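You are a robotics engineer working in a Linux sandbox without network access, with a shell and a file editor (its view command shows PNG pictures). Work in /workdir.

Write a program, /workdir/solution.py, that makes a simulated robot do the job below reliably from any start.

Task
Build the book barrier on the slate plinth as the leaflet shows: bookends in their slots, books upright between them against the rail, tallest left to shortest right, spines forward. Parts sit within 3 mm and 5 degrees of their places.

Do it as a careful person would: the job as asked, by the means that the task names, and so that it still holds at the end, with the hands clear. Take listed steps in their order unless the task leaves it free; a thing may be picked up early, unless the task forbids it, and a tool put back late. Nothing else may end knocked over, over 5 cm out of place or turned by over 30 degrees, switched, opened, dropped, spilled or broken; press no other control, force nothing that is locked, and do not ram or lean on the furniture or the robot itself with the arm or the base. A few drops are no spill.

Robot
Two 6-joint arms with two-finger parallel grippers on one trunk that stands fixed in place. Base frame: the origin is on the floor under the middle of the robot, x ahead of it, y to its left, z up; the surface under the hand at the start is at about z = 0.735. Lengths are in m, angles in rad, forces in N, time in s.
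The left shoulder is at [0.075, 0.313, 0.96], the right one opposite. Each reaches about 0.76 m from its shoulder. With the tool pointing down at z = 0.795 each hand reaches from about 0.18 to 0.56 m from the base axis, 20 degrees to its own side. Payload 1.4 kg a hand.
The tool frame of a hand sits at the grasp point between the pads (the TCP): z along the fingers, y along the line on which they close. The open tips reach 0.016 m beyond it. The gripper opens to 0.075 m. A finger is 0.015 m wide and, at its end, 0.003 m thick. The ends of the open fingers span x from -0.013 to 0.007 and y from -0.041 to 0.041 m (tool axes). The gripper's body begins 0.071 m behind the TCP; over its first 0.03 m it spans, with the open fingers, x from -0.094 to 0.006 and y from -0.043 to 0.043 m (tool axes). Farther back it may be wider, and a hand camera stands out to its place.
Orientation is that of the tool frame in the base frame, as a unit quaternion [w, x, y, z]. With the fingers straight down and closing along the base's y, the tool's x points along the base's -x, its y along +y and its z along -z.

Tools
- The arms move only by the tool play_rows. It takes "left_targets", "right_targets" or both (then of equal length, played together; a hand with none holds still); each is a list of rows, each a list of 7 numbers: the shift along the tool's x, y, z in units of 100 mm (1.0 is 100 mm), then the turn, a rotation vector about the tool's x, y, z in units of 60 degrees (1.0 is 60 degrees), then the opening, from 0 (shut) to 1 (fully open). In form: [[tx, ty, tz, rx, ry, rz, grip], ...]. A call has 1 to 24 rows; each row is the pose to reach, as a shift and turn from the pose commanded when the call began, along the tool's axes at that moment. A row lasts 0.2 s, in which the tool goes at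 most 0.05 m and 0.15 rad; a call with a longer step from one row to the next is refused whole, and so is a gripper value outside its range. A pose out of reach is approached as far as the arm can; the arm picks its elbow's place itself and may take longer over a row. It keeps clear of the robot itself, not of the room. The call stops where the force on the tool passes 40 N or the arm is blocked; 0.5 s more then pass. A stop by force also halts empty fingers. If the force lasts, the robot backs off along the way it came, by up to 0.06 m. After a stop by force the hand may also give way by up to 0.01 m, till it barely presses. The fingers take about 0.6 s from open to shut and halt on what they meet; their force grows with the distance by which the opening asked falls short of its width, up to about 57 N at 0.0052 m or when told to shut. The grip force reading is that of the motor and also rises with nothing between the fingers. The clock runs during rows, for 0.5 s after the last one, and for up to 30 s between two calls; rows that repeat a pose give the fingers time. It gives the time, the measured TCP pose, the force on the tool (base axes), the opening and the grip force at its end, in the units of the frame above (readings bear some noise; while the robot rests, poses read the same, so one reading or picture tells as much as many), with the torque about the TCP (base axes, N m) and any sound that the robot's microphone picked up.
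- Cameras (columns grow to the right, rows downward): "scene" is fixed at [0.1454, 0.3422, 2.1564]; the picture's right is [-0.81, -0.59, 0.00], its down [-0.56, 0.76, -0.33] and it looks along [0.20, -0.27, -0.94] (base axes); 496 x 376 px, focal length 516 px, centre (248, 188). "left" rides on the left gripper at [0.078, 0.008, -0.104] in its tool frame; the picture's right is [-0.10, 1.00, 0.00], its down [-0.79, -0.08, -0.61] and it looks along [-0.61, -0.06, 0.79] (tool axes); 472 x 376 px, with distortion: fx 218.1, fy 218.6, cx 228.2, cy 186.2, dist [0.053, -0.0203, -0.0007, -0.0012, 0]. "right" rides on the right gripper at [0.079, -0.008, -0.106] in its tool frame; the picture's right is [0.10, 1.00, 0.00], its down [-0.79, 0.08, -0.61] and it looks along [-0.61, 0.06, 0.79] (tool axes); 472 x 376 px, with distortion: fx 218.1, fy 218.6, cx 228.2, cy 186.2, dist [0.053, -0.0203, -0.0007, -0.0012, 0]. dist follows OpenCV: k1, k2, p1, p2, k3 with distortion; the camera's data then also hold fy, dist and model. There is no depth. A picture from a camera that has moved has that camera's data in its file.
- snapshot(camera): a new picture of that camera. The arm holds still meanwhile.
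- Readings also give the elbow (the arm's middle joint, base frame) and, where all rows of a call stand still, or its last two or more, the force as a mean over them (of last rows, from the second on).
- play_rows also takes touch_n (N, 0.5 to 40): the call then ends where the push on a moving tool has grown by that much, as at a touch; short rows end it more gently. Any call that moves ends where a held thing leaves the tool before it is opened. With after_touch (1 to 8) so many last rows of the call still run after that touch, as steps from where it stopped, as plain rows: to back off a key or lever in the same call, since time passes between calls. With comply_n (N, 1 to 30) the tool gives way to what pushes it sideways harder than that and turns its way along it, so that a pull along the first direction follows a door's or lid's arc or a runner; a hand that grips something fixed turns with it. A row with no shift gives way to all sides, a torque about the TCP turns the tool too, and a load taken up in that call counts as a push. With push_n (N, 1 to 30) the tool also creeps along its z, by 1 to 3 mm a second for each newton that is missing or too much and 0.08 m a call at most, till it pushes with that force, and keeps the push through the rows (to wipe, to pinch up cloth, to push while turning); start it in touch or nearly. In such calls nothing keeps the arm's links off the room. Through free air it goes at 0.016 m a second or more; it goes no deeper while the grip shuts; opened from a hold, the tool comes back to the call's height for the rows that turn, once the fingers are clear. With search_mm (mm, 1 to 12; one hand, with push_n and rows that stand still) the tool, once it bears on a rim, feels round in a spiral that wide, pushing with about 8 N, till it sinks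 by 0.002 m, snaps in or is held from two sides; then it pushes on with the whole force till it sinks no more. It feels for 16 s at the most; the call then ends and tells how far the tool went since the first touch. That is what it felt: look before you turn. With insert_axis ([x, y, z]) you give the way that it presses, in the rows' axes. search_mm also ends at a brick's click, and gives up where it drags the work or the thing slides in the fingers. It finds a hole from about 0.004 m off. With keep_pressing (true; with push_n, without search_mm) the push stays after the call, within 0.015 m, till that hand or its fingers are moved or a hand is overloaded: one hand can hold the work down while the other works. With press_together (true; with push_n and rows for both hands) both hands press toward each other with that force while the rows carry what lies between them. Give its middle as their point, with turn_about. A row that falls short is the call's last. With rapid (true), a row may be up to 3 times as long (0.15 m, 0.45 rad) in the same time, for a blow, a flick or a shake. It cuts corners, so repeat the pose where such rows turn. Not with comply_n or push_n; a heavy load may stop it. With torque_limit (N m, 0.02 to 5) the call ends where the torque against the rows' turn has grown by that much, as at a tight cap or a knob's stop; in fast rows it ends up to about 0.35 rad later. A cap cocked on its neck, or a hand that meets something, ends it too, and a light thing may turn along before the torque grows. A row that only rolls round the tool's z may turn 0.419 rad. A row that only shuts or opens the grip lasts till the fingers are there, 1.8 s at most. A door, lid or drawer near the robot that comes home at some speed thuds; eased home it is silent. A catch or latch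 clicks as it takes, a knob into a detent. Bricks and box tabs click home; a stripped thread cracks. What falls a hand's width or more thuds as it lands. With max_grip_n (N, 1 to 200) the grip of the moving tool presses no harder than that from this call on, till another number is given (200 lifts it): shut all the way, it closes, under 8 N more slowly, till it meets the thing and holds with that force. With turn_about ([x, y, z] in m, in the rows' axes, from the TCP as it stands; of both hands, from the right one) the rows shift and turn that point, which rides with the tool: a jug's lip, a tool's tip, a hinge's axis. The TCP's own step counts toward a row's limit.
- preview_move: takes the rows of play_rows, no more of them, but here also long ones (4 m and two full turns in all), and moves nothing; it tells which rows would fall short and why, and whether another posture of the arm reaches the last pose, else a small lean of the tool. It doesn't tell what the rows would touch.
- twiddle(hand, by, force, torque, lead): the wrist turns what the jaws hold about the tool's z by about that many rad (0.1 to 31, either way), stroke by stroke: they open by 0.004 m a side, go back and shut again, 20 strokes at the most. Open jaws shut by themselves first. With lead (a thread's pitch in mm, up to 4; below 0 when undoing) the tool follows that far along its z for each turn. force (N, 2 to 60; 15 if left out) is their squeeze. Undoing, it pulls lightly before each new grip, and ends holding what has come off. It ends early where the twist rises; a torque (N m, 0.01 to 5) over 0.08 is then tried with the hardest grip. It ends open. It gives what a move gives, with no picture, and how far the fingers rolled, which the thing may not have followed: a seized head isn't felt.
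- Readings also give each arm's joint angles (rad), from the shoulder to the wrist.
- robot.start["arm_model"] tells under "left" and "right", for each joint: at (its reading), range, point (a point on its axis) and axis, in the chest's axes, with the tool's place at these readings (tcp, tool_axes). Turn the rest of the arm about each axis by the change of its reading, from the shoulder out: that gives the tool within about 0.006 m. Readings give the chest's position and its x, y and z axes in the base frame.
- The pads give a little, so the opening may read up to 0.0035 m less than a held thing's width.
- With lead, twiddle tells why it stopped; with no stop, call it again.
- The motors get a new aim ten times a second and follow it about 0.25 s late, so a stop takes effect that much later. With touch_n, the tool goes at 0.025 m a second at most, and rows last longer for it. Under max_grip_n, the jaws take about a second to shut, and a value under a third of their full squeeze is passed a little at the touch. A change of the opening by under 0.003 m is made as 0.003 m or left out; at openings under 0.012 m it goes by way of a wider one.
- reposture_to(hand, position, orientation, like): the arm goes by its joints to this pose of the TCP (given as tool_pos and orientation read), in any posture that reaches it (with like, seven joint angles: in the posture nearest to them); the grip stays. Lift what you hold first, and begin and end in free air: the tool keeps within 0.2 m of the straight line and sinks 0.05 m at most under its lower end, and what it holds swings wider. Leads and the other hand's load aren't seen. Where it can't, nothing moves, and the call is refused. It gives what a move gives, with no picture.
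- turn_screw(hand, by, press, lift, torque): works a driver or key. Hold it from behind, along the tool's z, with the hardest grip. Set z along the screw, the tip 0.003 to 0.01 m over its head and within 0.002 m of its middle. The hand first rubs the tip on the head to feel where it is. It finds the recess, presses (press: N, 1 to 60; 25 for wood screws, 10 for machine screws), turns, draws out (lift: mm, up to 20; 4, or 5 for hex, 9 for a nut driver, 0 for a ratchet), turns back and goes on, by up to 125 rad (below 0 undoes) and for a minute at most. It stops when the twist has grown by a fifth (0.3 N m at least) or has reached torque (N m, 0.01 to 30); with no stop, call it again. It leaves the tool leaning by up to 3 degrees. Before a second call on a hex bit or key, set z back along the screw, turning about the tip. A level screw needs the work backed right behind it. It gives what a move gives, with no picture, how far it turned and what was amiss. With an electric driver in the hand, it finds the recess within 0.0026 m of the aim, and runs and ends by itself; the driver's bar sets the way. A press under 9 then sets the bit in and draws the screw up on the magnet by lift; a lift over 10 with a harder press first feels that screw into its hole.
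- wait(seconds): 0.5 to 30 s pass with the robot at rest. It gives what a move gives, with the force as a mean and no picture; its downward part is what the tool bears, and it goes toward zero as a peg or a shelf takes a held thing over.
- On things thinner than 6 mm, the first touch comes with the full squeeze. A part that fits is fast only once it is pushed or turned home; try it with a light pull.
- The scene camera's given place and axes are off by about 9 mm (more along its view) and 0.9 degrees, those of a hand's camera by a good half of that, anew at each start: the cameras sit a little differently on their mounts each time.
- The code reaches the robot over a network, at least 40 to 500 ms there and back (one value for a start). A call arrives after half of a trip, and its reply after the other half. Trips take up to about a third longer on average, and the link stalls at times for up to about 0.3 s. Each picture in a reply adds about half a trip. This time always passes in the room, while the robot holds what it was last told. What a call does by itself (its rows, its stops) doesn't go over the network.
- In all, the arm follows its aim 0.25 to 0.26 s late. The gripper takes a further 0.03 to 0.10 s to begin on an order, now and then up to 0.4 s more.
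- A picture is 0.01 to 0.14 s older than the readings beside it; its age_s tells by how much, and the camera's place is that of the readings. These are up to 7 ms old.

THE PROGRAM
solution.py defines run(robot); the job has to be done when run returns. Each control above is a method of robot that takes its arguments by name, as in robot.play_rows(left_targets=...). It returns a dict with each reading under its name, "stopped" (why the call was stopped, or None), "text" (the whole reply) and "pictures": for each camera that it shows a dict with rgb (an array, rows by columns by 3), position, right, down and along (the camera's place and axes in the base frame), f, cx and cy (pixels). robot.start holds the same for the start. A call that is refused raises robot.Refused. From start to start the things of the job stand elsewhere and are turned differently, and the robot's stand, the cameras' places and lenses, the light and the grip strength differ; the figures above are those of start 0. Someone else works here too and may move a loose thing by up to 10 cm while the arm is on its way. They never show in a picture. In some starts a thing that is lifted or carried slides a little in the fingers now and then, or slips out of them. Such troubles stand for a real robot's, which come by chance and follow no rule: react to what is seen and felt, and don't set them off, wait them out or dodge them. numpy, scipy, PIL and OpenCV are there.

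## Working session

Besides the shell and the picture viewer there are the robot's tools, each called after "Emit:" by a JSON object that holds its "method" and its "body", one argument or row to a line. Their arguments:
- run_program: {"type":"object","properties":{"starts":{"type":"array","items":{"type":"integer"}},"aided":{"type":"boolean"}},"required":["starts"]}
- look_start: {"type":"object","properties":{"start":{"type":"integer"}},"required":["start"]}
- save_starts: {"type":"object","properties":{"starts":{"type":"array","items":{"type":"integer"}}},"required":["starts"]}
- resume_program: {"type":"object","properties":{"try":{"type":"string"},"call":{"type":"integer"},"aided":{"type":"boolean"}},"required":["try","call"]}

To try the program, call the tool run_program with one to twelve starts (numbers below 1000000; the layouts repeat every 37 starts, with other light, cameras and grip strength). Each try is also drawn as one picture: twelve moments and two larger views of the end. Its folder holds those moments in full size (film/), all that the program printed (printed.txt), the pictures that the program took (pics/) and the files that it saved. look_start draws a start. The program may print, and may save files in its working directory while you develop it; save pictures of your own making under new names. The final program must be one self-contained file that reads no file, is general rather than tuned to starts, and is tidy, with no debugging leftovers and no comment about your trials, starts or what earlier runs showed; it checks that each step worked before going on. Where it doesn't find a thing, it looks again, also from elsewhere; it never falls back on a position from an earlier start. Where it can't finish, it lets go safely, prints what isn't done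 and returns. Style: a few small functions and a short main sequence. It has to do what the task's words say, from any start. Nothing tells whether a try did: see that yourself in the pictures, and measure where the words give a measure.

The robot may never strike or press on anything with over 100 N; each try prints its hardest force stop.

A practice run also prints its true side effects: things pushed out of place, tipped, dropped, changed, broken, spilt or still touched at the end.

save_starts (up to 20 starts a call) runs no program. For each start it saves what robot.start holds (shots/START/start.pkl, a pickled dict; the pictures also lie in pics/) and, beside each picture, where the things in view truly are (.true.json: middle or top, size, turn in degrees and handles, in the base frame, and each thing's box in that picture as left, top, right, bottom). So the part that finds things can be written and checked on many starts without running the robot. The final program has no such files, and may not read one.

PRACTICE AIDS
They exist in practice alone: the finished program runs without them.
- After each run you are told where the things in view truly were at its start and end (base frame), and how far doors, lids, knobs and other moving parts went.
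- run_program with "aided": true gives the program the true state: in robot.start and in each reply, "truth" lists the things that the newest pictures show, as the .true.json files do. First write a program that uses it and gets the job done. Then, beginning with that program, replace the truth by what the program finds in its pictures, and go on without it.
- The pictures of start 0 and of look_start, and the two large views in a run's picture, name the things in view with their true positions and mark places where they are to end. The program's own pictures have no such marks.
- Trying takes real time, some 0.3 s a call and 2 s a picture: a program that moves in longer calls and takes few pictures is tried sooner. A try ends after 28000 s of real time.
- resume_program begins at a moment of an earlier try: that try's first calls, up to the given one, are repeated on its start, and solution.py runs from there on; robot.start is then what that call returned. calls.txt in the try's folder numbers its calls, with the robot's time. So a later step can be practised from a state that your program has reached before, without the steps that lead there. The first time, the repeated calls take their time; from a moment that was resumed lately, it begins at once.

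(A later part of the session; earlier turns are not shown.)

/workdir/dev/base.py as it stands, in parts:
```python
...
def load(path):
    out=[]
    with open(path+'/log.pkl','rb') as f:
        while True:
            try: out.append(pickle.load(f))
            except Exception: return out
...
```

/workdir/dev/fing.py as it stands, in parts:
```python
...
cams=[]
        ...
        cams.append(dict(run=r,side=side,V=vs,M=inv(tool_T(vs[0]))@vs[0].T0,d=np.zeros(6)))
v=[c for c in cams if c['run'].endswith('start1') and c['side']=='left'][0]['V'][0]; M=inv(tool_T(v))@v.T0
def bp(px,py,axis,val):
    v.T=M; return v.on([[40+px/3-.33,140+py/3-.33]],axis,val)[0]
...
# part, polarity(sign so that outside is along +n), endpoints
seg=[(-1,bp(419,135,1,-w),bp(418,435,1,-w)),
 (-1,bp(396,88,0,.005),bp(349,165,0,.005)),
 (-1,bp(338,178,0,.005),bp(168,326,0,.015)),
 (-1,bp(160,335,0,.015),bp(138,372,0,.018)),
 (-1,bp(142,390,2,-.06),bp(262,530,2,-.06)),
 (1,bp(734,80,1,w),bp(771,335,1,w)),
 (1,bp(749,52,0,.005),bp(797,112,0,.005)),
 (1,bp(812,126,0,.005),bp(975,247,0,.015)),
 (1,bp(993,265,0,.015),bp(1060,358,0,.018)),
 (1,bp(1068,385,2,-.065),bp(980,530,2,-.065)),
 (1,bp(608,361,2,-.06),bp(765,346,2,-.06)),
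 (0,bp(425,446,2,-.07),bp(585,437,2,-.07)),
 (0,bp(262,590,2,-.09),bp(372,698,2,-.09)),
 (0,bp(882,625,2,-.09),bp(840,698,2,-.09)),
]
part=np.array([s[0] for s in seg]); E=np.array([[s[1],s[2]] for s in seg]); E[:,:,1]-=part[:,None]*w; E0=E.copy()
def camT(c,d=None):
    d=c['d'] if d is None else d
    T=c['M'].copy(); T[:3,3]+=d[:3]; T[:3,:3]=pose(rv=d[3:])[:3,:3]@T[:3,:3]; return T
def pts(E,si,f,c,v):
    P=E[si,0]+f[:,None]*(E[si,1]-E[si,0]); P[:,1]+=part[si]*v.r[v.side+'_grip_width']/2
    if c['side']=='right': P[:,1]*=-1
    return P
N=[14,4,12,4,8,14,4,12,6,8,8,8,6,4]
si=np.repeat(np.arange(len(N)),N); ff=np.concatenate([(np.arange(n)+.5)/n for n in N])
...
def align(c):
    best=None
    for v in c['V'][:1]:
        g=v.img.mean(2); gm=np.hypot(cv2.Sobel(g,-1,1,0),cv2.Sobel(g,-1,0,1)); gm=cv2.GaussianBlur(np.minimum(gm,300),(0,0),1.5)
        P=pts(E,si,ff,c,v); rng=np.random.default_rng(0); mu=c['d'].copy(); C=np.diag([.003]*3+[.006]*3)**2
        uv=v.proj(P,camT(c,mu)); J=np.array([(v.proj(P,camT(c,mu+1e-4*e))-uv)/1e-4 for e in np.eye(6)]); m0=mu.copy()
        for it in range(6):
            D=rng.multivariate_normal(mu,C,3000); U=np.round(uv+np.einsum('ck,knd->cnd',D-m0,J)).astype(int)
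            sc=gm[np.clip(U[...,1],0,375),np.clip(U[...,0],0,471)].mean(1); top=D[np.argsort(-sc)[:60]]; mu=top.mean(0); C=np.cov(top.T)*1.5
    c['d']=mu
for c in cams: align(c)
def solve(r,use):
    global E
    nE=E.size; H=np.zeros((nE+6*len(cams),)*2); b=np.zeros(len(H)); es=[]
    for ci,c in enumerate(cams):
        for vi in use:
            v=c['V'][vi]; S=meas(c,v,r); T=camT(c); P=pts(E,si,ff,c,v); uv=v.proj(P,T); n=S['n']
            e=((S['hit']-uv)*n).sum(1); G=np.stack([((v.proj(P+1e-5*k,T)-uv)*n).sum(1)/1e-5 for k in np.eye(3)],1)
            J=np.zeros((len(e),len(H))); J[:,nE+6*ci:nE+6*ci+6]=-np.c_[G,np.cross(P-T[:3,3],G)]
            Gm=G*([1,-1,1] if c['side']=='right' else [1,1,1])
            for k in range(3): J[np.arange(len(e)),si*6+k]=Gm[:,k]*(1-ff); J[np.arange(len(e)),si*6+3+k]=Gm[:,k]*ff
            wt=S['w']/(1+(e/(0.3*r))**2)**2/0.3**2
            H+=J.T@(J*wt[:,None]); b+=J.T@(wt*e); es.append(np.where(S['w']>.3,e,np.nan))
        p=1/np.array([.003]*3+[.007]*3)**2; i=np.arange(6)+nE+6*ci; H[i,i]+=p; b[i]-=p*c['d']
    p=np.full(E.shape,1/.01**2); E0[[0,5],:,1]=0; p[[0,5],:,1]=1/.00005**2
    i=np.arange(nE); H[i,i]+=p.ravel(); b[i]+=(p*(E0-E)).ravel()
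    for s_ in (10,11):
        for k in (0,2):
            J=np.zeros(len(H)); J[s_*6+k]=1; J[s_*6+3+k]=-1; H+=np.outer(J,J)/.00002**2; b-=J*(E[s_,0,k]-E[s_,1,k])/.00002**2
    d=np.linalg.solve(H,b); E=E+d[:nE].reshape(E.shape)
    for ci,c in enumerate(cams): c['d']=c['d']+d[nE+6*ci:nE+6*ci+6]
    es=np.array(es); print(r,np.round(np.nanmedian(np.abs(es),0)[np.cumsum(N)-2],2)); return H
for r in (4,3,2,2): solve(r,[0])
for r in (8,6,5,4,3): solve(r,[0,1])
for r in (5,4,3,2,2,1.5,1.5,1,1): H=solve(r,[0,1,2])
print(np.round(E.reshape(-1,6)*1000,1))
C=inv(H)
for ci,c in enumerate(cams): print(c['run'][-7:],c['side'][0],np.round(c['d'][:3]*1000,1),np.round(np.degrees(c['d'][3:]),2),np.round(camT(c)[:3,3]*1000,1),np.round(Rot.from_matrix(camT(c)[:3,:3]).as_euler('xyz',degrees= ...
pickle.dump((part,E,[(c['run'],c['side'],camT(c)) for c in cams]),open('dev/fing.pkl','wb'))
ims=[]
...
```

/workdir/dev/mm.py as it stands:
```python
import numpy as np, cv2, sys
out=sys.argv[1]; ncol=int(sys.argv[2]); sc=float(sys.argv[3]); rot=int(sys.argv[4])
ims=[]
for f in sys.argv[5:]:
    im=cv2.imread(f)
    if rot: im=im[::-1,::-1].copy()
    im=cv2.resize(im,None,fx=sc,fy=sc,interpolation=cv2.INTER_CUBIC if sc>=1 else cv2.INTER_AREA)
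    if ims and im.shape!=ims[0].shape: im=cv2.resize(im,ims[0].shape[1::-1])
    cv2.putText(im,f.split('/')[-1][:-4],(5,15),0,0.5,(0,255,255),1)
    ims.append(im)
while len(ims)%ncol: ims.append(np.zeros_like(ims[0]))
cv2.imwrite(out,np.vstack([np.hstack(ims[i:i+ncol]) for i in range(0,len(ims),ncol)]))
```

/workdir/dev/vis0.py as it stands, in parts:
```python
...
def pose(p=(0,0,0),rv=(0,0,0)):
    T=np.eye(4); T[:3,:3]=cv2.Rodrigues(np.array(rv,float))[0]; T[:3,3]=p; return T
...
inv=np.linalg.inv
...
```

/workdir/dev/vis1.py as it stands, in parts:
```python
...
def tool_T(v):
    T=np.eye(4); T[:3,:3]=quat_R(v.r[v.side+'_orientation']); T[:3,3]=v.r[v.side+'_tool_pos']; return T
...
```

View /workdir/view/a.png

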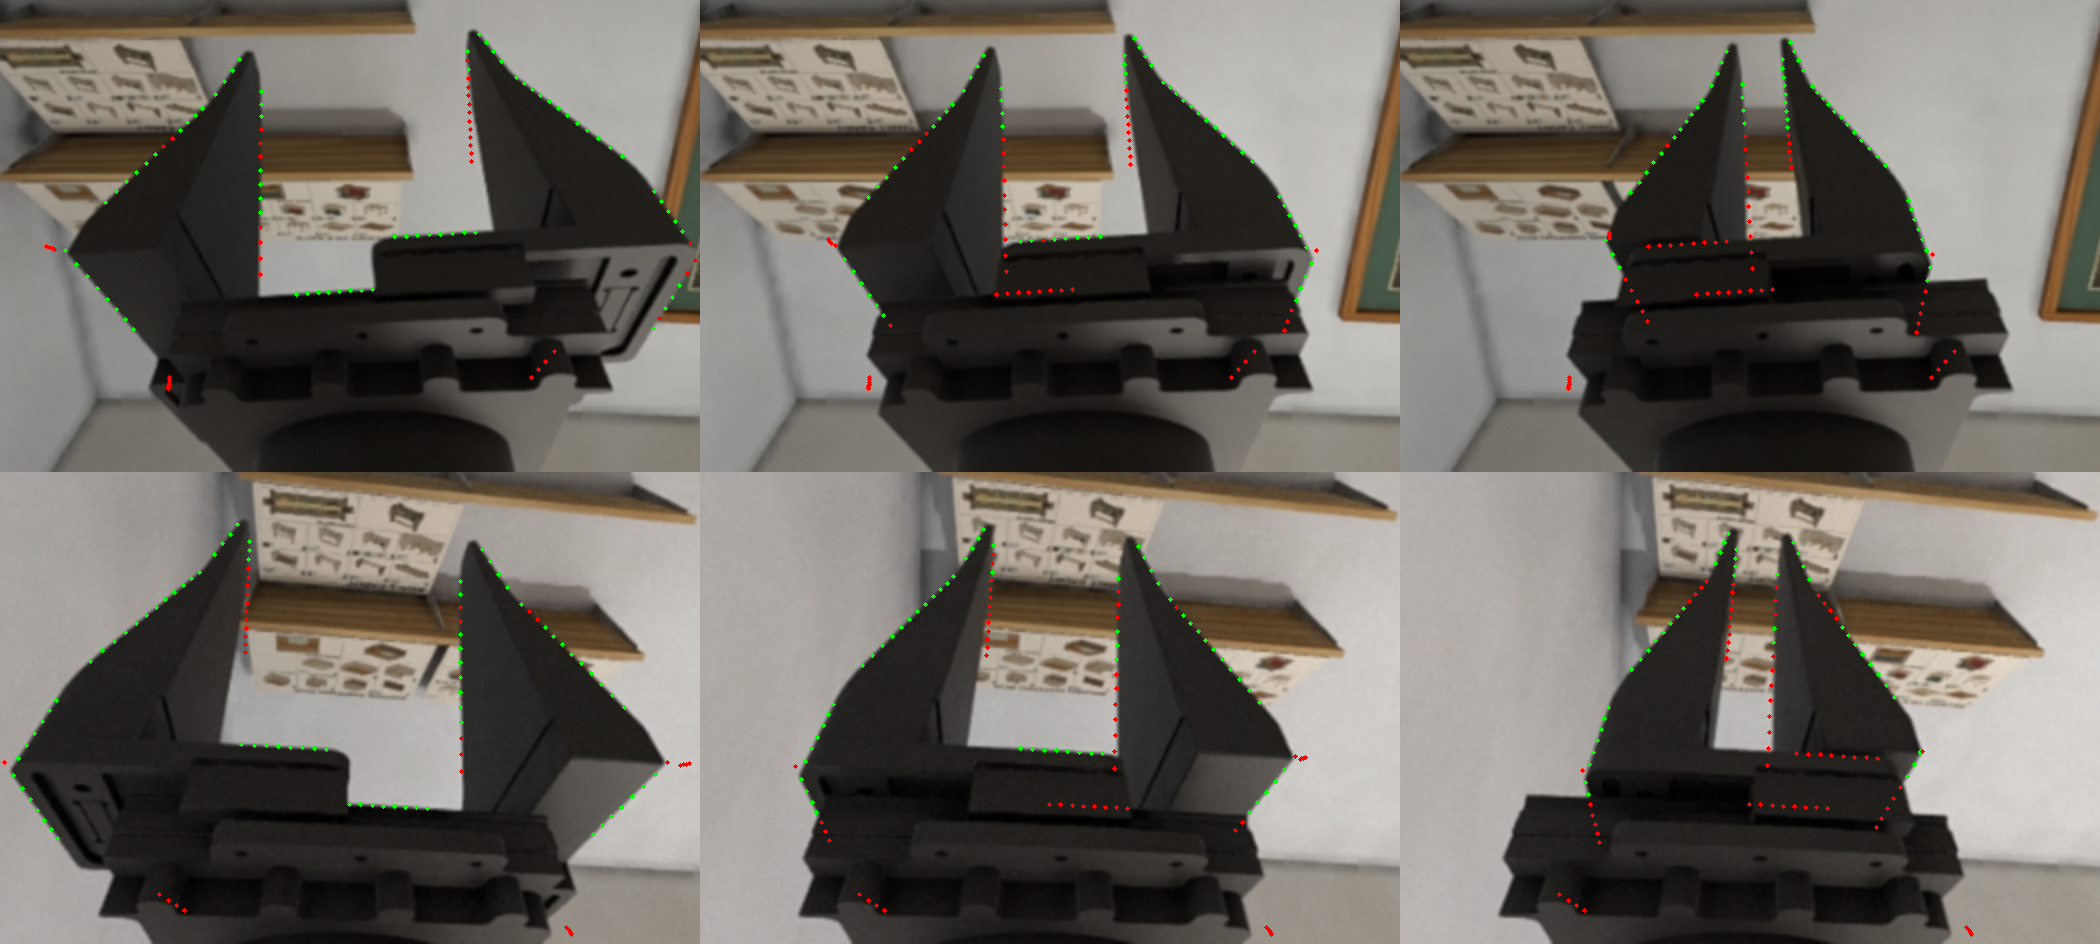

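```bash
cd /workdir; python - <<'E'
s=open('dev/fing.py').read()
a=s.index('seg=['); b=s.index('part=np.array')
s=s[:a]+'''seg=[(-1,bp(419,135,1,-w),bp(418,435,1,-w)),
 (-1,bp(396,88,0,.006),bp(349,165,0,.006)),
 (-1,bp(338,178,0,.006),bp(168,326,0,.006)),
 (-1,bp(160,335,0,.006),bp(138,372,0,.006)),
 (-1,bp(142,390,2,-.06),bp(262,530,2,-.06)),
 (1,bp(734,80,1,w),bp(771,335,1,w)),
 (1,bp(749,52,0,.006),bp(797,112,0,.006)),
 (1,bp(812,126,0,.006),bp(975,247,0,.006)),
 (1,bp(993,265,0,.006),bp(1060,358,0,.006)),
 (1,bp(1068,385,2,-.065),bp(980,530,2,-.065)),
 (1,bp(608,361,0,.006),bp(765,346,0,.006)),
 (0,bp(425,446,2,-.07),bp(585,437,2,-.07)),
]
'''+s[b:]
s=s.replace('N=[14,4,12,4,8,14,4,12,6,8,8,8,6,4]','N=[14,4,12,4,8,14,4,12,6,8,8,8]')
s=s.replace("M=inv(tool_T(v))@v.T0\ndef bp","M=inv(tool_T(v))@v.T0; M[:3,3]+=[.0035,.0005,-.009]; M[:3,:3]=pose(rv=np.radians([.05,.45,.65]))[:3,:3]@M[:3,:3]\ndef bp")
s=s.replace("p=np.full(E.shape,1/.01**2); E0[[0,5],:,1]=0; p[[0,5],:,1]=1/.00005**2","""p=np.full(E.shape,1/.01**2)
    for s_ in range(len(E)):
        d=E0[s_,1]-E0[s_,0]; d/=np.linalg.norm(d)
        for k in (0,1):
            J=np.zeros(len(H)); J[s_*6+3*k:s_*6+3*k+3]=d; H+=np.outer(J,J)/.0003**2; b-=J*((E-E0)[s_,k]@d)/.0003**2
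    for s_ in (1,2,3,6,7,8,10): p[s_,:,0]=1/.00005**2; E0[s_,:,0]=.006
    for a_,b_ in ((2,7),(1,6)):
        for k in (0,1):
            f=(E[a_,k,2]-E[b_,0,2])/(E[b_,1,2]-E[b_,0,2]); J=np.zeros(len(H)); J[a_*6+3*k+1]=1; J[b_*6+1]=1-f; J[b_*6+4]=f
            sl=(E[b_,1,1]-E[b_,0,1])/(E[b_,1,2]-E[b_,0,2]); J[a_*6+3*k+2]=sl; J[b_*6+2]=-sl*(1-f); J[b_*6+5]=-sl*f
            res=E[a_,k,1]+(1-f)*E[b_,0,1]+f*E[b_,1,1]; H+=np.outer(J,J)/.00002**2; b-=J*res/.00002**2""")
s=s.replace("C=np.diag([.003]*3+[.006]*3)**2","C=np.diag([.005]*3+[.006]*3)**2").replace("p=1/np.array([.003]*3+[.007]*3)**2","p=1/np.array([.004]*3+[.006]*3)**2")
open('dev/fing.py','w').write(s)
E
python dev/fing.py 2>&1 | tail -39
```

```text
1.5 [0.18 0.09 0.08 0.07 0.06 0.17 0.06 0.08 0.5  0.45 0.06 0.07]
1 [0.18 0.1  0.07 0.08 0.05 0.17 0.06 0.07 0.53 0.16 0.07 0.07]
1 [0.18 0.1  0.06 0.06 0.04 0.16 0.06 0.05 0.58 0.13 0.06 0.07]
[[ -9.1   0.2  11.9 -53.1  -2.3 -37.9]
 [  5.9  -3.4  11.3   6.   -8.4 -15.6]
 [  6.  -10.2 -18.    6.1 -24.4 -51.8]
 [  6.  -25.1 -53.6   6.  -25.2 -59.8]
 [  1.9 -25.  -61.4 -45.  -24.7 -61.5]
 [ -5.3  -0.3  15.1 -43.2   1.8 -25.7]
 [  6.    3.2  12.6   6.    7.5 -11.2]
 [  6.    9.3 -15.7   6.   22.7 -47.7]
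 [  5.9  23.7 -51.4   6.   24.  -66.4]
 [ -2.5  34.1 -60.9 -46.   34.8 -60.4]
 [  6.  -32.2 -63.    6.  -11.2 -63. ]
 [ -1.3 -20.1 -69.7  -1.3   1.4 -69.7]]
_start1 l [ 3.6  0.1 -9.3] [-0.05  0.41  0.5 ] [  83.8    7.5 -116. ] [-37.4    0.01  96.05]
_start1 r [ 7.6 -1.7 -2.9] [ 0.24  0.12 -0.2 ] [  87.3   -9.2 -109.1] [-37.66  -0.22  84.18]
start10 l [ 1.3  0.6 -8. ] [ 0.37 -0.14  0.03] [  81.7    7.9 -114.2] [-37.88  -0.36  95.48]
start10 r [ 5.2  3.9 -8.2] [-0.08 -0.72 -0.17] [  84.7   -3.8 -114.2] [-38.4   -0.05  84.14]
start13 l [ 1.2 -0.8 -6.4] [-0.09 -0.04  0.09] [  81.     7.1 -111.8] [-37.8    0.07  95.73]
start13 r [ 2.8  2.4 -6.4] [ 0.05 -0.11  0.2 ] [  82.6   -5.4 -112.4] [-37.92  -0.17  84.66]
_start2 l [-7.8  2.3  8.7] [-0.07  0.01 -0.11] [ 72.2  10.5 -97.1] [-37.71   0.02  95.45]
_start2 r [10.2 -6.2 -6.6] [0.19 0.23 0.24] [  90.   -14.2 -112.5] [-37.58  -0.2   84.65]
start22 l [-9.5  3.3  8.3] [-0.    0.33 -0.78] [ 71.2  11.3 -98.2] [-37.49   0.    94.91]
start22 r [ 1.7 -3.3  3.8] [-0.07  0.25  0.29] [  81.3  -10.9 -102.4] [-37.52   0.08  84.81]
start27 l [0.6 4.8 1.5] [-0.36 -0.48 -0.5 ] [  80.8   12.2 -105. ] [-38.28   0.41  95.11]
start27 r [-1.3  2.3 -1.8] [-0.27 -0.37 -0.26] [  78.5   -5.2 -108.3] [-38.18   0.11  84.17]
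_start3 l [ 1.3 -5.8  0. ] [-0.19  0.27 -0.14] [  81.4    2.  -106.6] [-37.44   0.11  95.41]
_start3 r [ 4.9 -4.6 -5.8] [ 0.53  0.05 -0.19] [  84.8  -12.3 -112.1] [-37.73  -0.46  84.14]
start32 l [-5.   4.9  1.2] [ 0.25 -0.31 -0.55] [  75.    11.9 -105.1] [-38.    -0.16  94.94]
start32 r [-4.7 -5.4  4.9] [-0.39 -0.23 -0.52] [  75.2  -13.3 -101.4] [-37.93   0.3   83.8 ]
_start5 l [-3.  -4.8  2.9] [ 0.11  0.59 -0.25] [  77.3    2.6 -103.3] [-37.19  -0.22  95.37]
_start5 r [ 6.3 -1.4 -1.3] [ 0.13 -0.01  0.23] [  86.2   -9.1 -107.6] [-37.69  -0.13  84.61]
_start6 l [-1.1 -4.6  2. ] [ 0.25 -0.2  -0.13] [  79.1    4.  -104.1] [-37.93  -0.21  95.43]
_start6 r [-3.5 -3.   5.8] [-0.26 -0.44  0.42] [  76.1  -10.8 -100.5] [-38.13   0.16  84.84]
_start8 l [1.  1.8 7.1] [ 0.7  -0.09 -0.23] [ 81.2   9.3 -99.5] [-37.77  -0.57  95.43]
_start8 r [ 0.4 -1.9 -2.7] [ 0.33 -0.3   0.41] [  80.2   -9.  -108.6] [-37.95  -0.26  84.82]
_start9 l [-8.   1.2  3.9] [-0.08  0.2   0.45] [  72.1    8.4 -101.9] [-37.59   0.1   96.04]
_start9 r [ 1.  -2.9  6.5] [ 0.32 -0.05  0.51] [ 80.8 -10.9 -99.9] [-37.78  -0.31  84.83]
```

View /workdir/view/a.png

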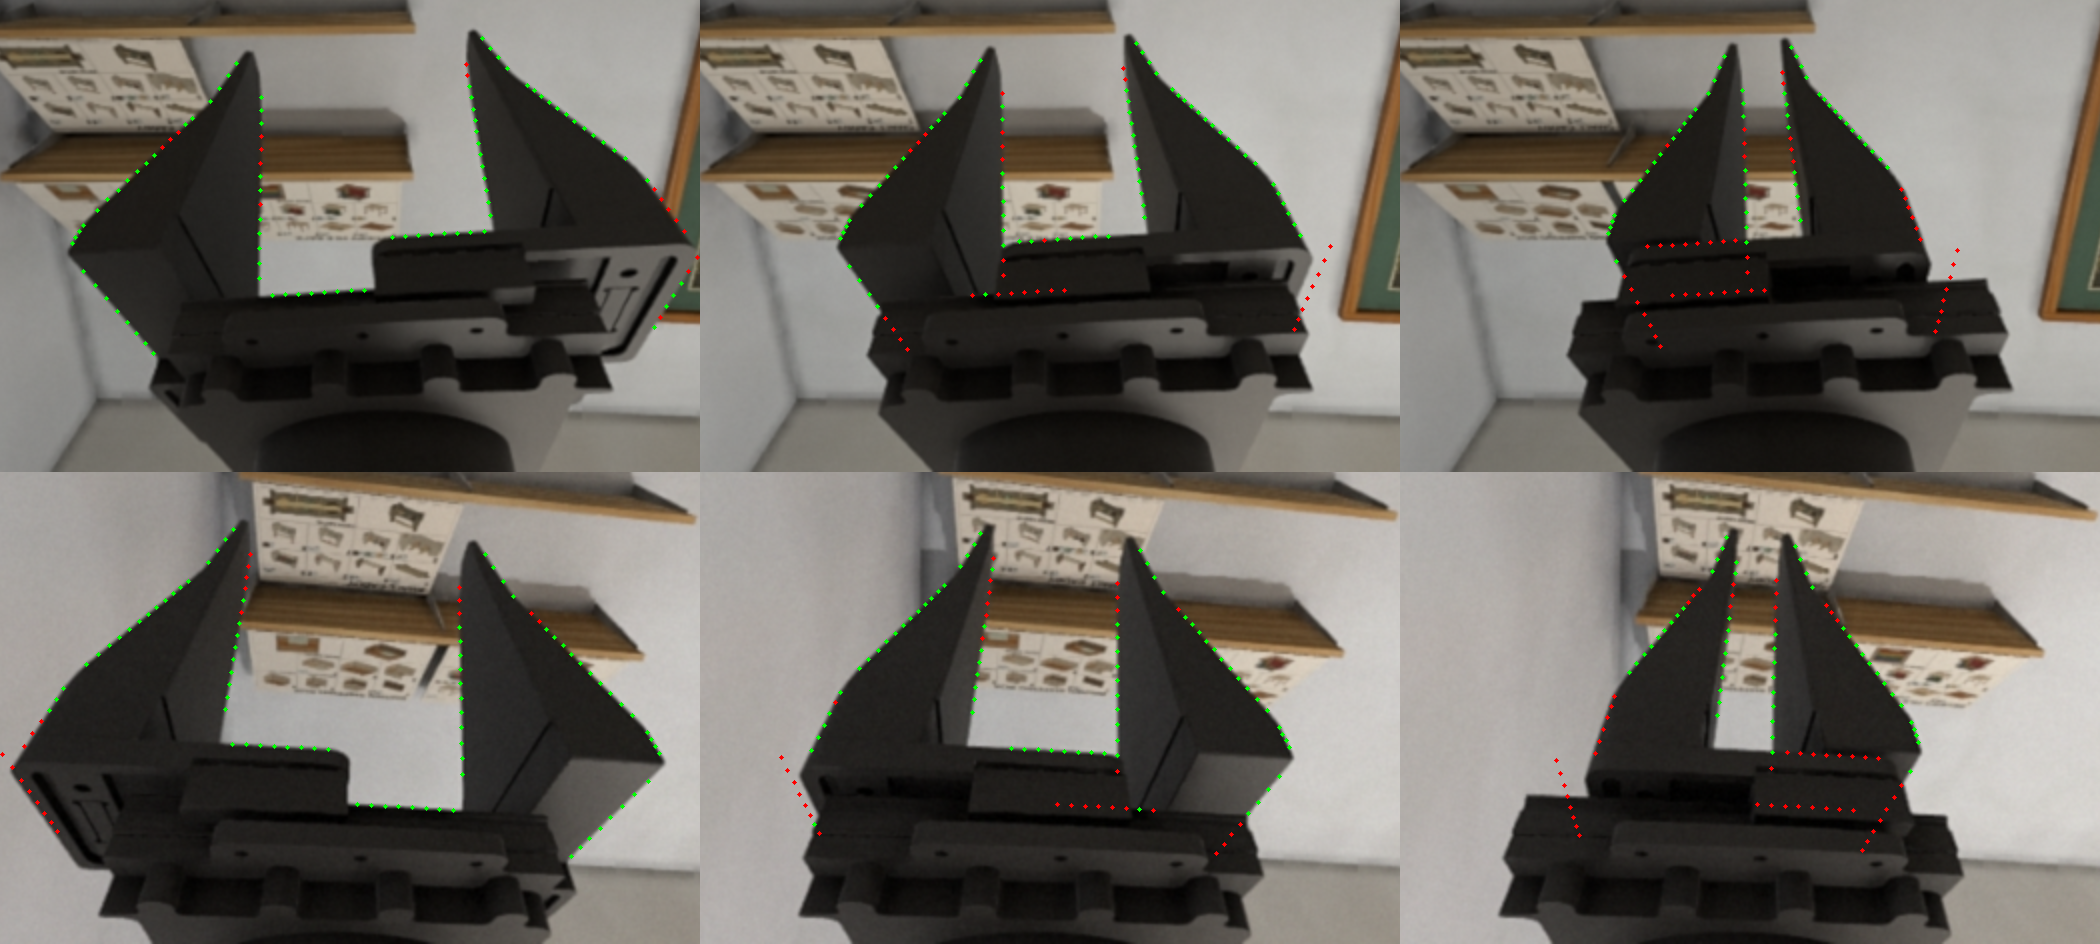

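```bash
cd /workdir; python - <<'E'
s=open('dev/fing.py').read()
a=s.index('v=[c for c in cams'); b=s.index('def camT')
s=s[:a]+'''
E=np.array([[6,3.4,11.3,6,8,-13],[6,10,-17.5,6,24,-51],[6,25,-54,6,25,-60],[-10,0,10,-22,0,-4],[-28,0.5,-10,-50,2,-34],
 [2,25,-61.4,-35,25,-61.4],[2,25,-68,-35,25,-68],[6,-32,-63,6,-11,-63],[-1.3,-20,-69.7,-1.3,1.4,-69.7]]).reshape(-1,2,3)/1000; E0=E.copy()
# (segment, mirror, part, n)
U=[(0,1,1,5),(1,1,1,12),(2,1,1,3),(3,1,1,5),(4,1,1,8),(0,-1,-1,5),(1,-1,-1,12),(2,-1,-1,3),(3,-1,-1,5),(4,-1,-1,8),(5,-1,-1,8),(6,1,1,8),(7,1,1,8),(8,1,0,8)]
N=[u[3] for u in U]; si,mir,part=[np.repeat([u[k] for u in U],N) for k in range(3)]
old=pickle.load(open('dev/fing.pkl','rb'))[-1]
for c,o in zip(cams,old): c['d']=np.r_[o[2][:3,3]-c['M'][:3,3],Rot.from_matrix(o[2][:3,:3]@c['M'][:3,:3].T).as_rotvec()]
'''+s[b:]
s=s.replace("P[:,1]+=part[si]*v.r","P[:,1]*=mir; P[:,1]+=part*v.r").replace("N=[14,4,12,4,8,14,4,12,6,8,8,8]\nsi=np.repeat(np.arange(len(N)),N); ","")
s=s.replace("for c in cams: align(c)\n","").replace("else [1,1,1])\n","else [1,1,1]); Gm[:,1]*=mir\n")
a=s.index("    for s_ in (1,2,3,6,7,8,10)"); b=s.index("    i=np.arange(nE)")
s=s[:a]+"    for s_ in (0,1,2,7): p[s_,:,0]=1/.00005**2\n    p[5:7,:,1]=1/.0005**2\n"+s[b:]
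s=s.replace("for s_ in (10,11):","for s_ in (7,8):").replace("for r in (4,3,2,2): solve(r,[0])\nfor r in (8,6,5,4,3): solve(r,[0,1])\n","").replace("(5,4,3,2,2,1.5,1.5,1,1)","(3,3,2,2,1.5,1.5,1,1,1)")
s=s.replace("open('dev/fing.pkl','wb')","open('dev/fing2.pkl','wb')").replace("for ci,c in enumerate(cams): print(","for ci,c in enumerate(cams[:8]): print(")
s+='''
for sd in ('left','right'):
    D=np.array([c['d'] for c in cams if c['side']==sd]); print(sd,np.round(D.mean(0)*[1e3,1e3,1e3,57.3,57.3,57.3],2),np.round(D.std(0)*[1e3,1e3,1e3,57.3,57.3,57.3],2))
Hc=H[E.size:E.size+6,E.size:E.size+6]; print(np.sqrt(np.diag(inv(Hc)))*[1e3,1e3,1e3,57.3,57.3,57.3])
print([ (round(c['V'][0].f[0],1),c['V'][0].c[0],c['V'][0].k[0]) for c in cams[::4]])
'''
open('dev/fing2.py','w').write(s)
E
python dev/fing2.py 2>&1 | tail -23
```

```text
1 [0.08 0.12  nan 0.11 0.12 0.08 0.05 0.06 0.14 0.11 0.05 0.04 0.08 0.06]
1 [0.08 0.13  nan 0.11 0.12 0.08 0.06 0.06 0.14 0.11 0.05 0.04 0.08 0.06]
[[  6.    3.5  11.3   6.    7.9 -13. ]
 [  6.   10.1 -17.5   6.   24.1 -51. ]
 [  6.   25.1 -54.    6.   25.1 -60. ]
 [-10.2   0.   10.2 -22.9   0.4  -3.2]
 [-28.5   0.9  -9.6 -50.3   2.4 -33.7]
 [  2.   24.9 -61.2 -35.   24.7 -61.2]
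 [  2.   25.3 -68.2 -35.   25.5 -68. ]
 [  6.  -32.  -62.9   6.  -11.  -62.9]
 [ -1.3 -20.  -69.5  -1.3   1.4 -69.5]]
_start1 l [ 3.3  0.3 -9.2] [0.02 0.52 0.55] [  83.6    7.6 -115.9] [-37.3   -0.07  96.1 ]
_start1 r [ 7.4 -1.9 -2.8] [ 0.2   0.21 -0.27] [  87.1   -9.4 -108.9] [-37.57  -0.17  84.11]
start10 l [ 1.2  0.7 -7.8] [ 0.39 -0.09  0.05] [  81.5    7.9 -114.1] [-37.83  -0.39  95.51]
start10 r [ 4.9  3.7 -8.1] [-0.12 -0.6  -0.25] [  84.5   -4.  -114.1] [-38.29   0.01  84.07]
start13 l [ 1.  -0.8 -6.2] [-0.07  0.04  0.11] [  80.8    7.1 -111.6] [-37.72   0.04  95.74]
start13 r [ 2.5  2.3 -6.3] [ 0.02 -0.01  0.14] [  82.4   -5.6 -112.2] [-37.83  -0.13  84.6 ]
_start2 l [-8.   2.3  8.8] [-0.08  0.08 -0.1 ] [ 72.1  10.5 -97. ] [-37.64   0.02  95.46]
_start2 r [ 9.9 -6.4 -6.5] [0.12 0.37 0.17] [  89.7  -14.5 -112.4] [-37.45  -0.11  84.58]
left [-2.28  0.32  1.12  0.08  0.11 -0.1 ] [4.21 3.44 5.81 0.26 0.3  0.37]
right [ 2.27 -2.   -1.13 -0.   -0.    0.01] [4.31 3.08 5.   0.26 0.27 0.3 ]
[0.0761 0.1345 0.0834 0.0361 0.0543 0.0542]
[(np.float64(218.1), np.float64(227.7), np.float64(0.053)), (np.float64(218.1), np.float64(227.7), np.float64(0.053)), (np.float64(218.1), np.float64(227.7), np.float64(0.053)), (np.float64(218.1), np.float64(227.7), np.float64(0.053)), (np.float64(218.1), np.float64(227.7), np.float64(0.053)), (np.float64(218.1), np.float64(227.7), np.float64(0.053))]
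```

View /workdir/view/a.png

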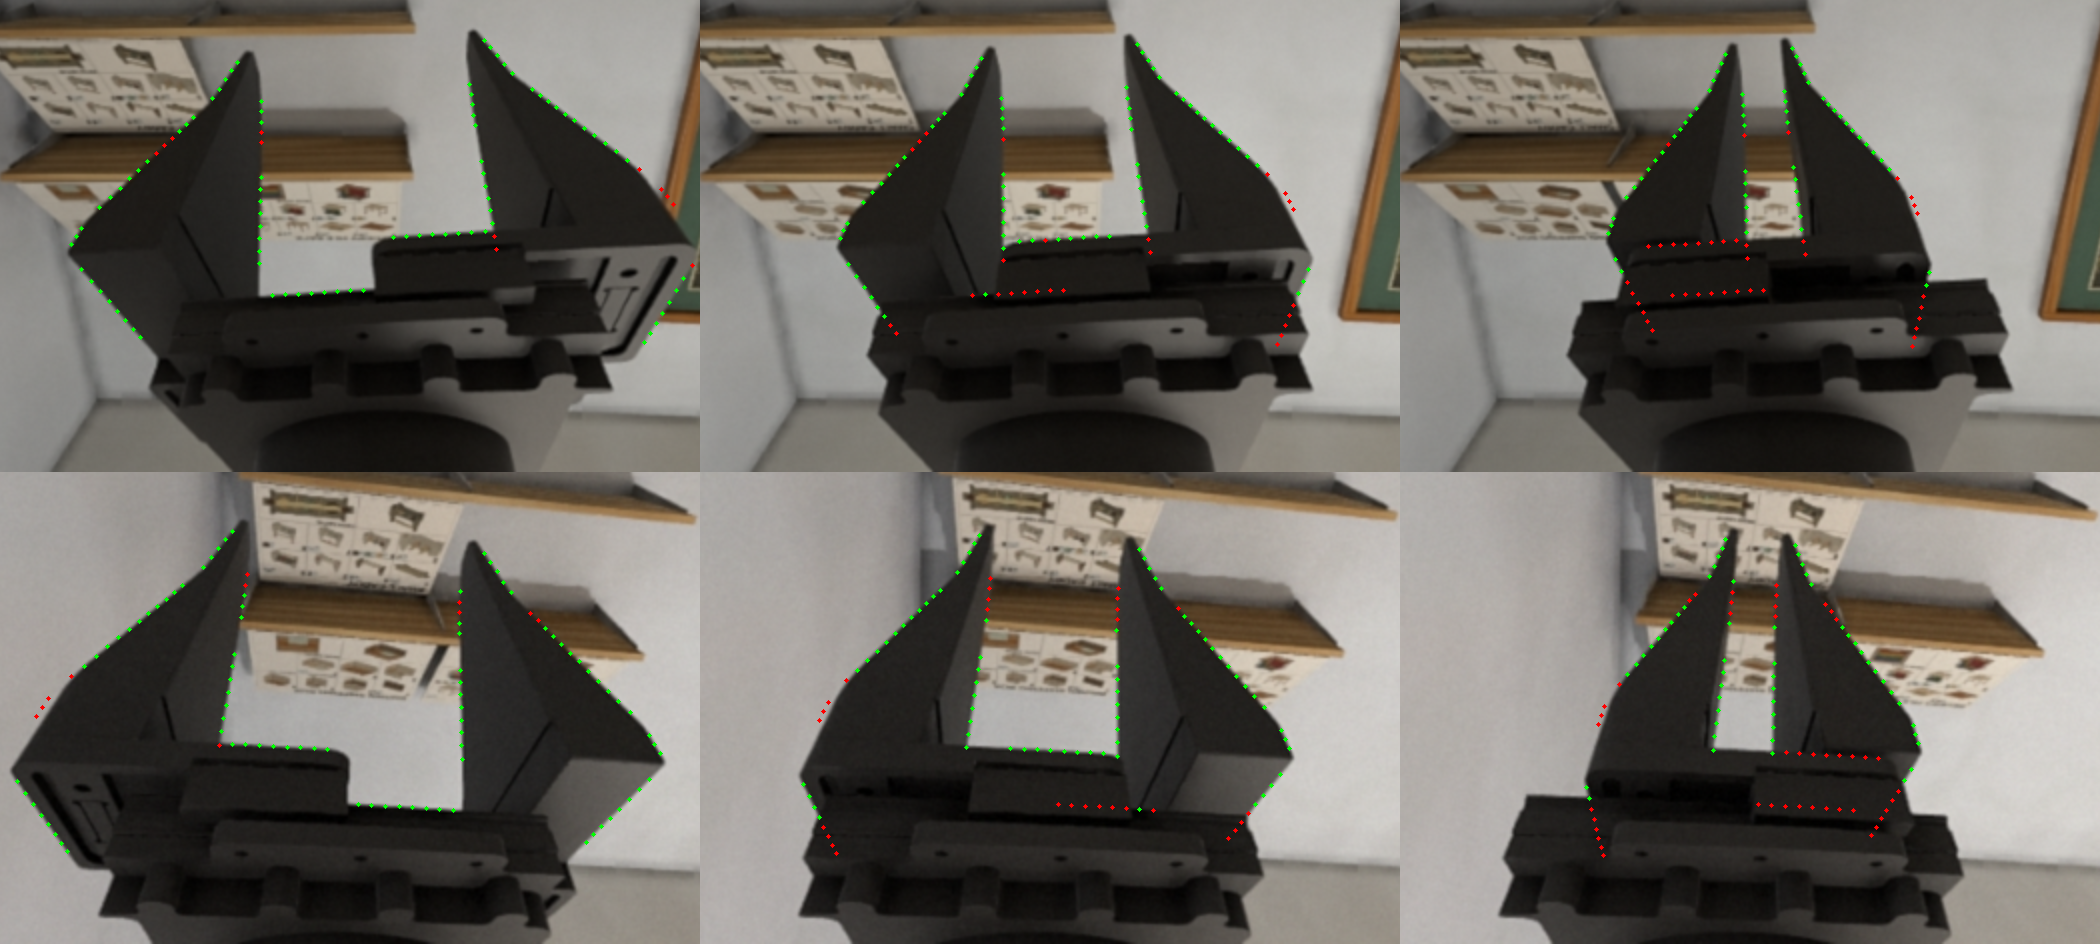

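```bash
cd /workdir; python dev/mm.py view/a.png 4 1.0 1 runs/008_start*/pics/009_left.png
```

```text
(no output)
```

View /workdir/view/a.png

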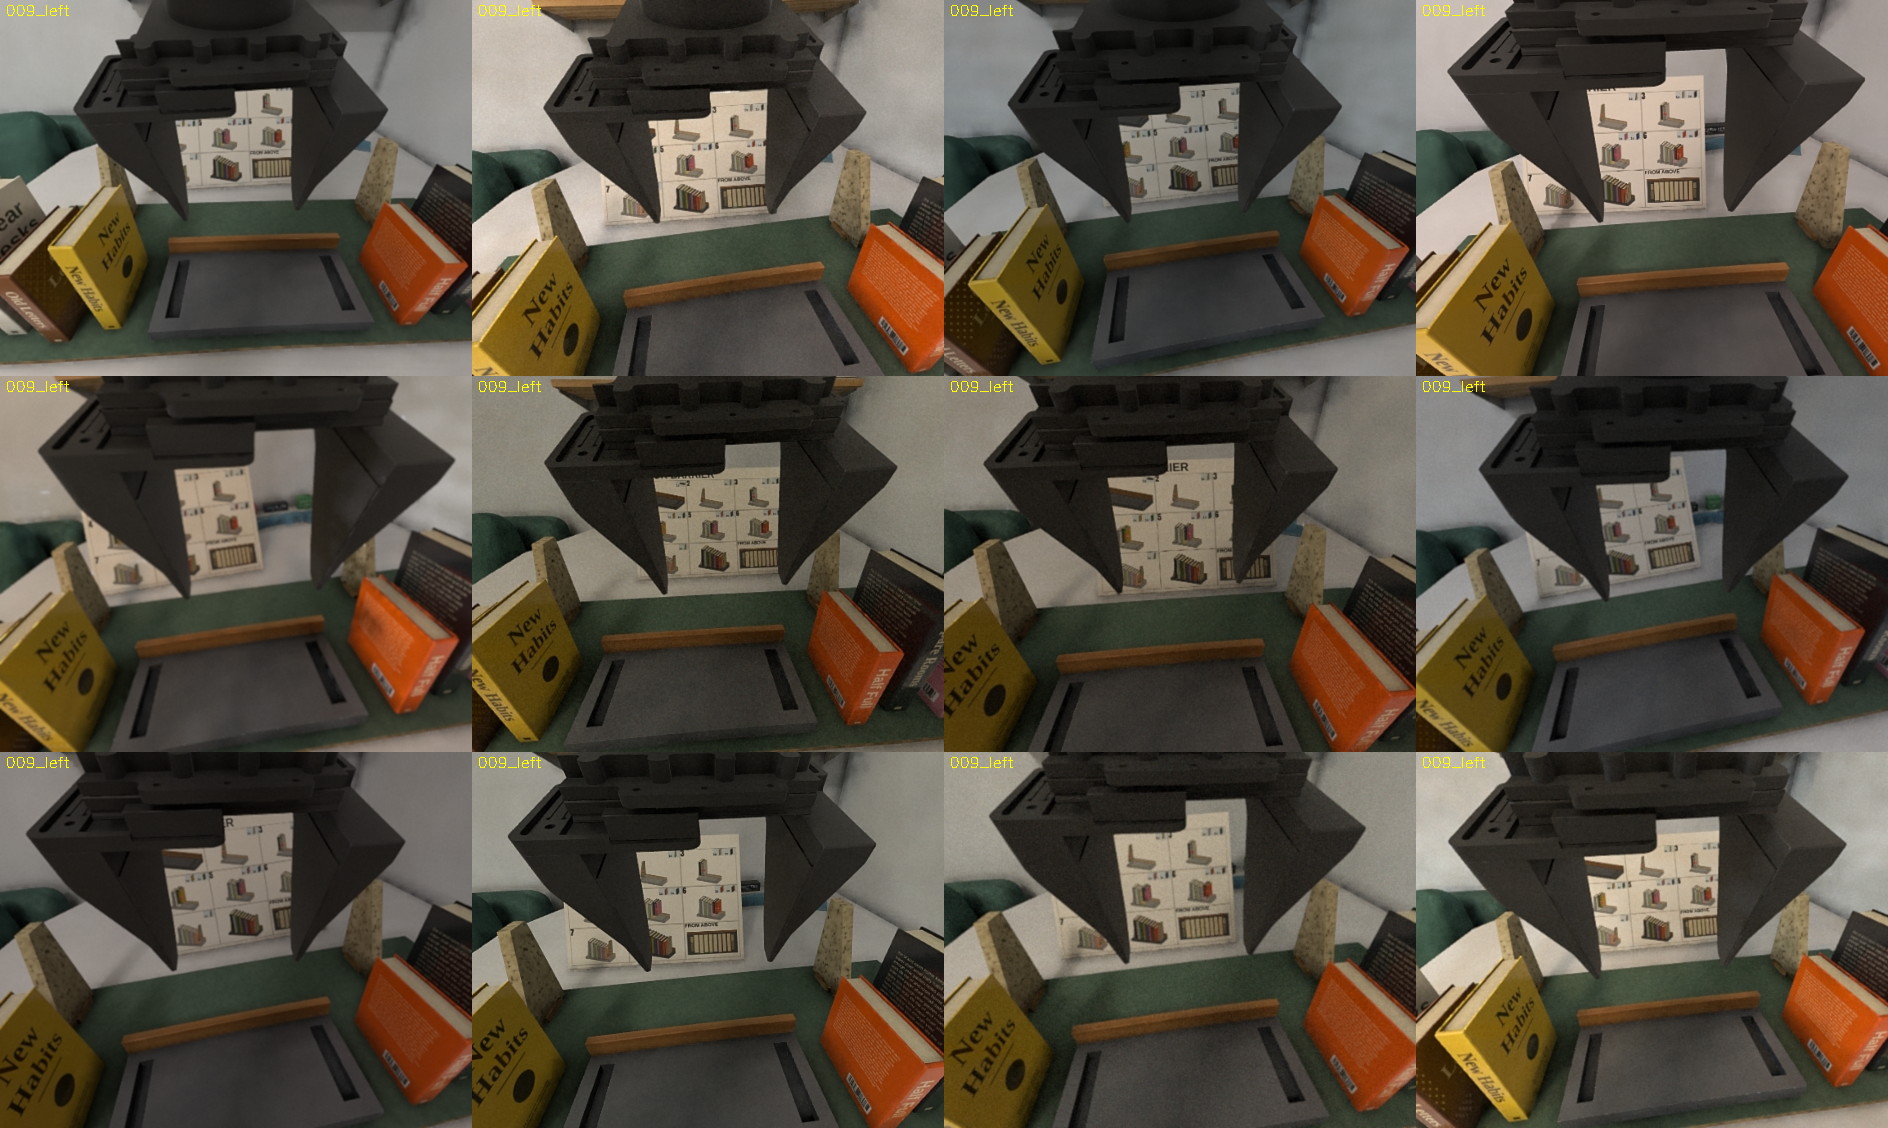

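```bash
cd /workdir; python dev/mm.py view/b.png 4 1.0 1 runs/008_start{1,2,3,22}/pics/022_right.png runs/008_start{1,2,3,22}/pics/024_right.png runs/008_start{1,2,3,22}/pics/027_right.png
```

```text
[ WARN:0@0.032] global loadsave.cpp:275 findDecoder imread_('runs/008_start2/pics/022_right.png'): can't open/read file: check file path/integrity
Traceback (most recent call last):
  File "/workdir/dev/mm.py", line 6, in <module>
    if rot: im=im[::-1,::-1].copy()
               ~~^^^^^^^^^^^
TypeError: 'NoneType' object is not subscriptable
```

View /workdir/view/b.png

```text
The path /workdir/view/b.png does not exist. Please provide a valid path.
```

```bash
cd /workdir; python - <<'E'
s=open('dev/fing2.py').read()
s=s.replace("[-1.3,-20,-69.7,-1.3,1.4,-69.7]])","[-1.3,-18,-69.7,-1.3,1.4,-69.7],[6,9.7,-17.5,6,22.9,-48.5],[6,23.8,-53,6,24.5,-63]])")
s=s.replace("U=[(0,1,1,5),(1,1,1,12),(2,1,1,3),","U=[(0,1,1,5),(9,1,1,12),(10,1,1,5),").replace("for s_ in (0,1,2,7)","for s_ in (0,1,2,7,9,10)")
s=s.replace("dev/fing2.pkl","dev/fing3.pkl")
s+='''
for sg,mi,pa,n in U:
    e=E[sg].copy(); e[:,1]=e[:,1]*mi+pa*.0375; print(tuple(np.round(e.ravel()*1000,1).tolist()),end=', ')
print(); r=load(runs[0])[0][2]; print(r['arm_model']['left']['range'], r['arm_model']['left']['axis']); print(r.keys())
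'''
open('dev/fing3.py','w').write(s)
E
python dev/fing3.py 2>&1 | tail -29 | cut -c1-1200 | grep -v "^_start\|^start"
```

```text
1 [0.1  0.06 0.56 0.11 0.11 0.06 0.06 0.05 0.16 0.12 0.05 0.05 0.08 0.05]
1 [0.09 0.05 0.61 0.11 0.1  0.06 0.05 0.05 0.15 0.13 0.05 0.05 0.08 0.06]
1 [0.08 0.05 0.6  0.11 0.11 0.06 0.05 0.05 0.15 0.11 0.05 0.03 0.07 0.05]
[[  6.    3.5  11.3   6.    7.9 -13. ]
 [  6.   10.1 -17.5   6.   24.1 -50.9]
 [  6.   25.1 -54.    6.   25.1 -60. ]
 [-10.2   0.1  10.2 -22.9   0.4  -3.3]
 [-28.4   0.8  -9.6 -50.2   2.3 -33.8]
 [  2.   25.  -61.2 -35.   24.7 -61.3]
 [  2.   25.2 -68.3 -35.   25.5 -68.1]
 [  6.  -32.  -62.9   6.  -11.  -62.9]
 [ -1.3 -18.  -69.6  -1.3   1.4 -69.6]
 [  6.   10.  -17.4   6.   23.  -48.4]
 [  6.   23.7 -53.    6.   23.9 -63. ]]
left [-2.19  0.24  1.12  0.05  0.07 -0.12] [4.21 3.46 5.81 0.27 0.3  0.37]
right [ 2.36 -1.9  -1.12  0.03 -0.05  0.03] [4.31 3.09 5.   0.27 0.27 0.3 ]
[0.0756 0.1294 0.0833 0.0346 0.0543 0.0534]
[(np.float64(218.1), np.float64(227.7), np.float64(0.053)), (np.float64(218.1), np.float64(227.7), np.float64(0.053)), (np.float64(218.1), np.float64(227.7), np.float64(0.053)), (np.float64(218.1), np.float64(227.7), np.float64(0.053)), (np.float64(218.1), np.float64(227.7), np.float64(0.053)), (np.float64(218.1), np.float64(227.7), np.float64(0.053))]
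(6.0, 41.0, 11.3, 6.0, 45.4, -13.0), (6.0, 47.5, -17.4, 6.0, 60.5, -48.4), (6.0, 61.2, -53.0, 6.0, 61.4, -63.0), (-10.2, 37.6, 10.2, -22.9, 37.9, -3.3), (-28.4, 38.3, -9.6, -50.2, 39.8, -33.8), (6.0, -41.0, 11.3, 6.0, -45.4, -13.0), (6.0, -47.6, -17.5, 6.0, -61.6, -50.9), (6.0, -62.6, -54.0, 6.0, -62.6, -60.0), (-10.2, -37.6, 10.2, -22.9, -37.9, -3.3), (-28.4, -38.3, -9.6, -50.2, -39.8, -33.8), (2.0, -62.5, -61.2, -35.0, -62.2, -61.3), (2.0, 62.7, -68.3, -35.0, 63.0, -68.1), (6.0, 5.5, -62.9, 6.0, 26.5, -62.9), (-1.3, -18.0, -69.6, -1.3, 1.4, -69.6), 
[[-2.58309, 3.01942], [-1.53589, 2.05949], [0.0, 0.0], [0.03491, 3.05433], [-1.53589, 1.53589], [0.03491, 3.10669], [-2.05949, 2.05949]] [[0.0, 0.0, -1.0], [-0.634, 0.7733, 0.0], [0.0, 0.0, 0.0], [-0.634, 0.7733, 0.0], [-0.634, 0.7733, 0.0], [0.7733, 0.634, -0.0009], [0.0079, -0.0082, 0.9999]]
dict_keys(['stopped', 'text', 'time_s', 'left_tool_pos', 'left_orientation', 'left_contact_force', 'left_ft_torque', 'left_grip_width', 'left_gripper_force', 'left_joint angles', 'left_elbow', 'right_tool_pos', 'right_orientation', 'right_contact_force', 'right_ft_torque', 'right_grip_width', 'right_gripper_force', 'right_joint angles', 'right_elbow', 'chest position', 'chest axes', 'pictures', 'arm_model'])
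```

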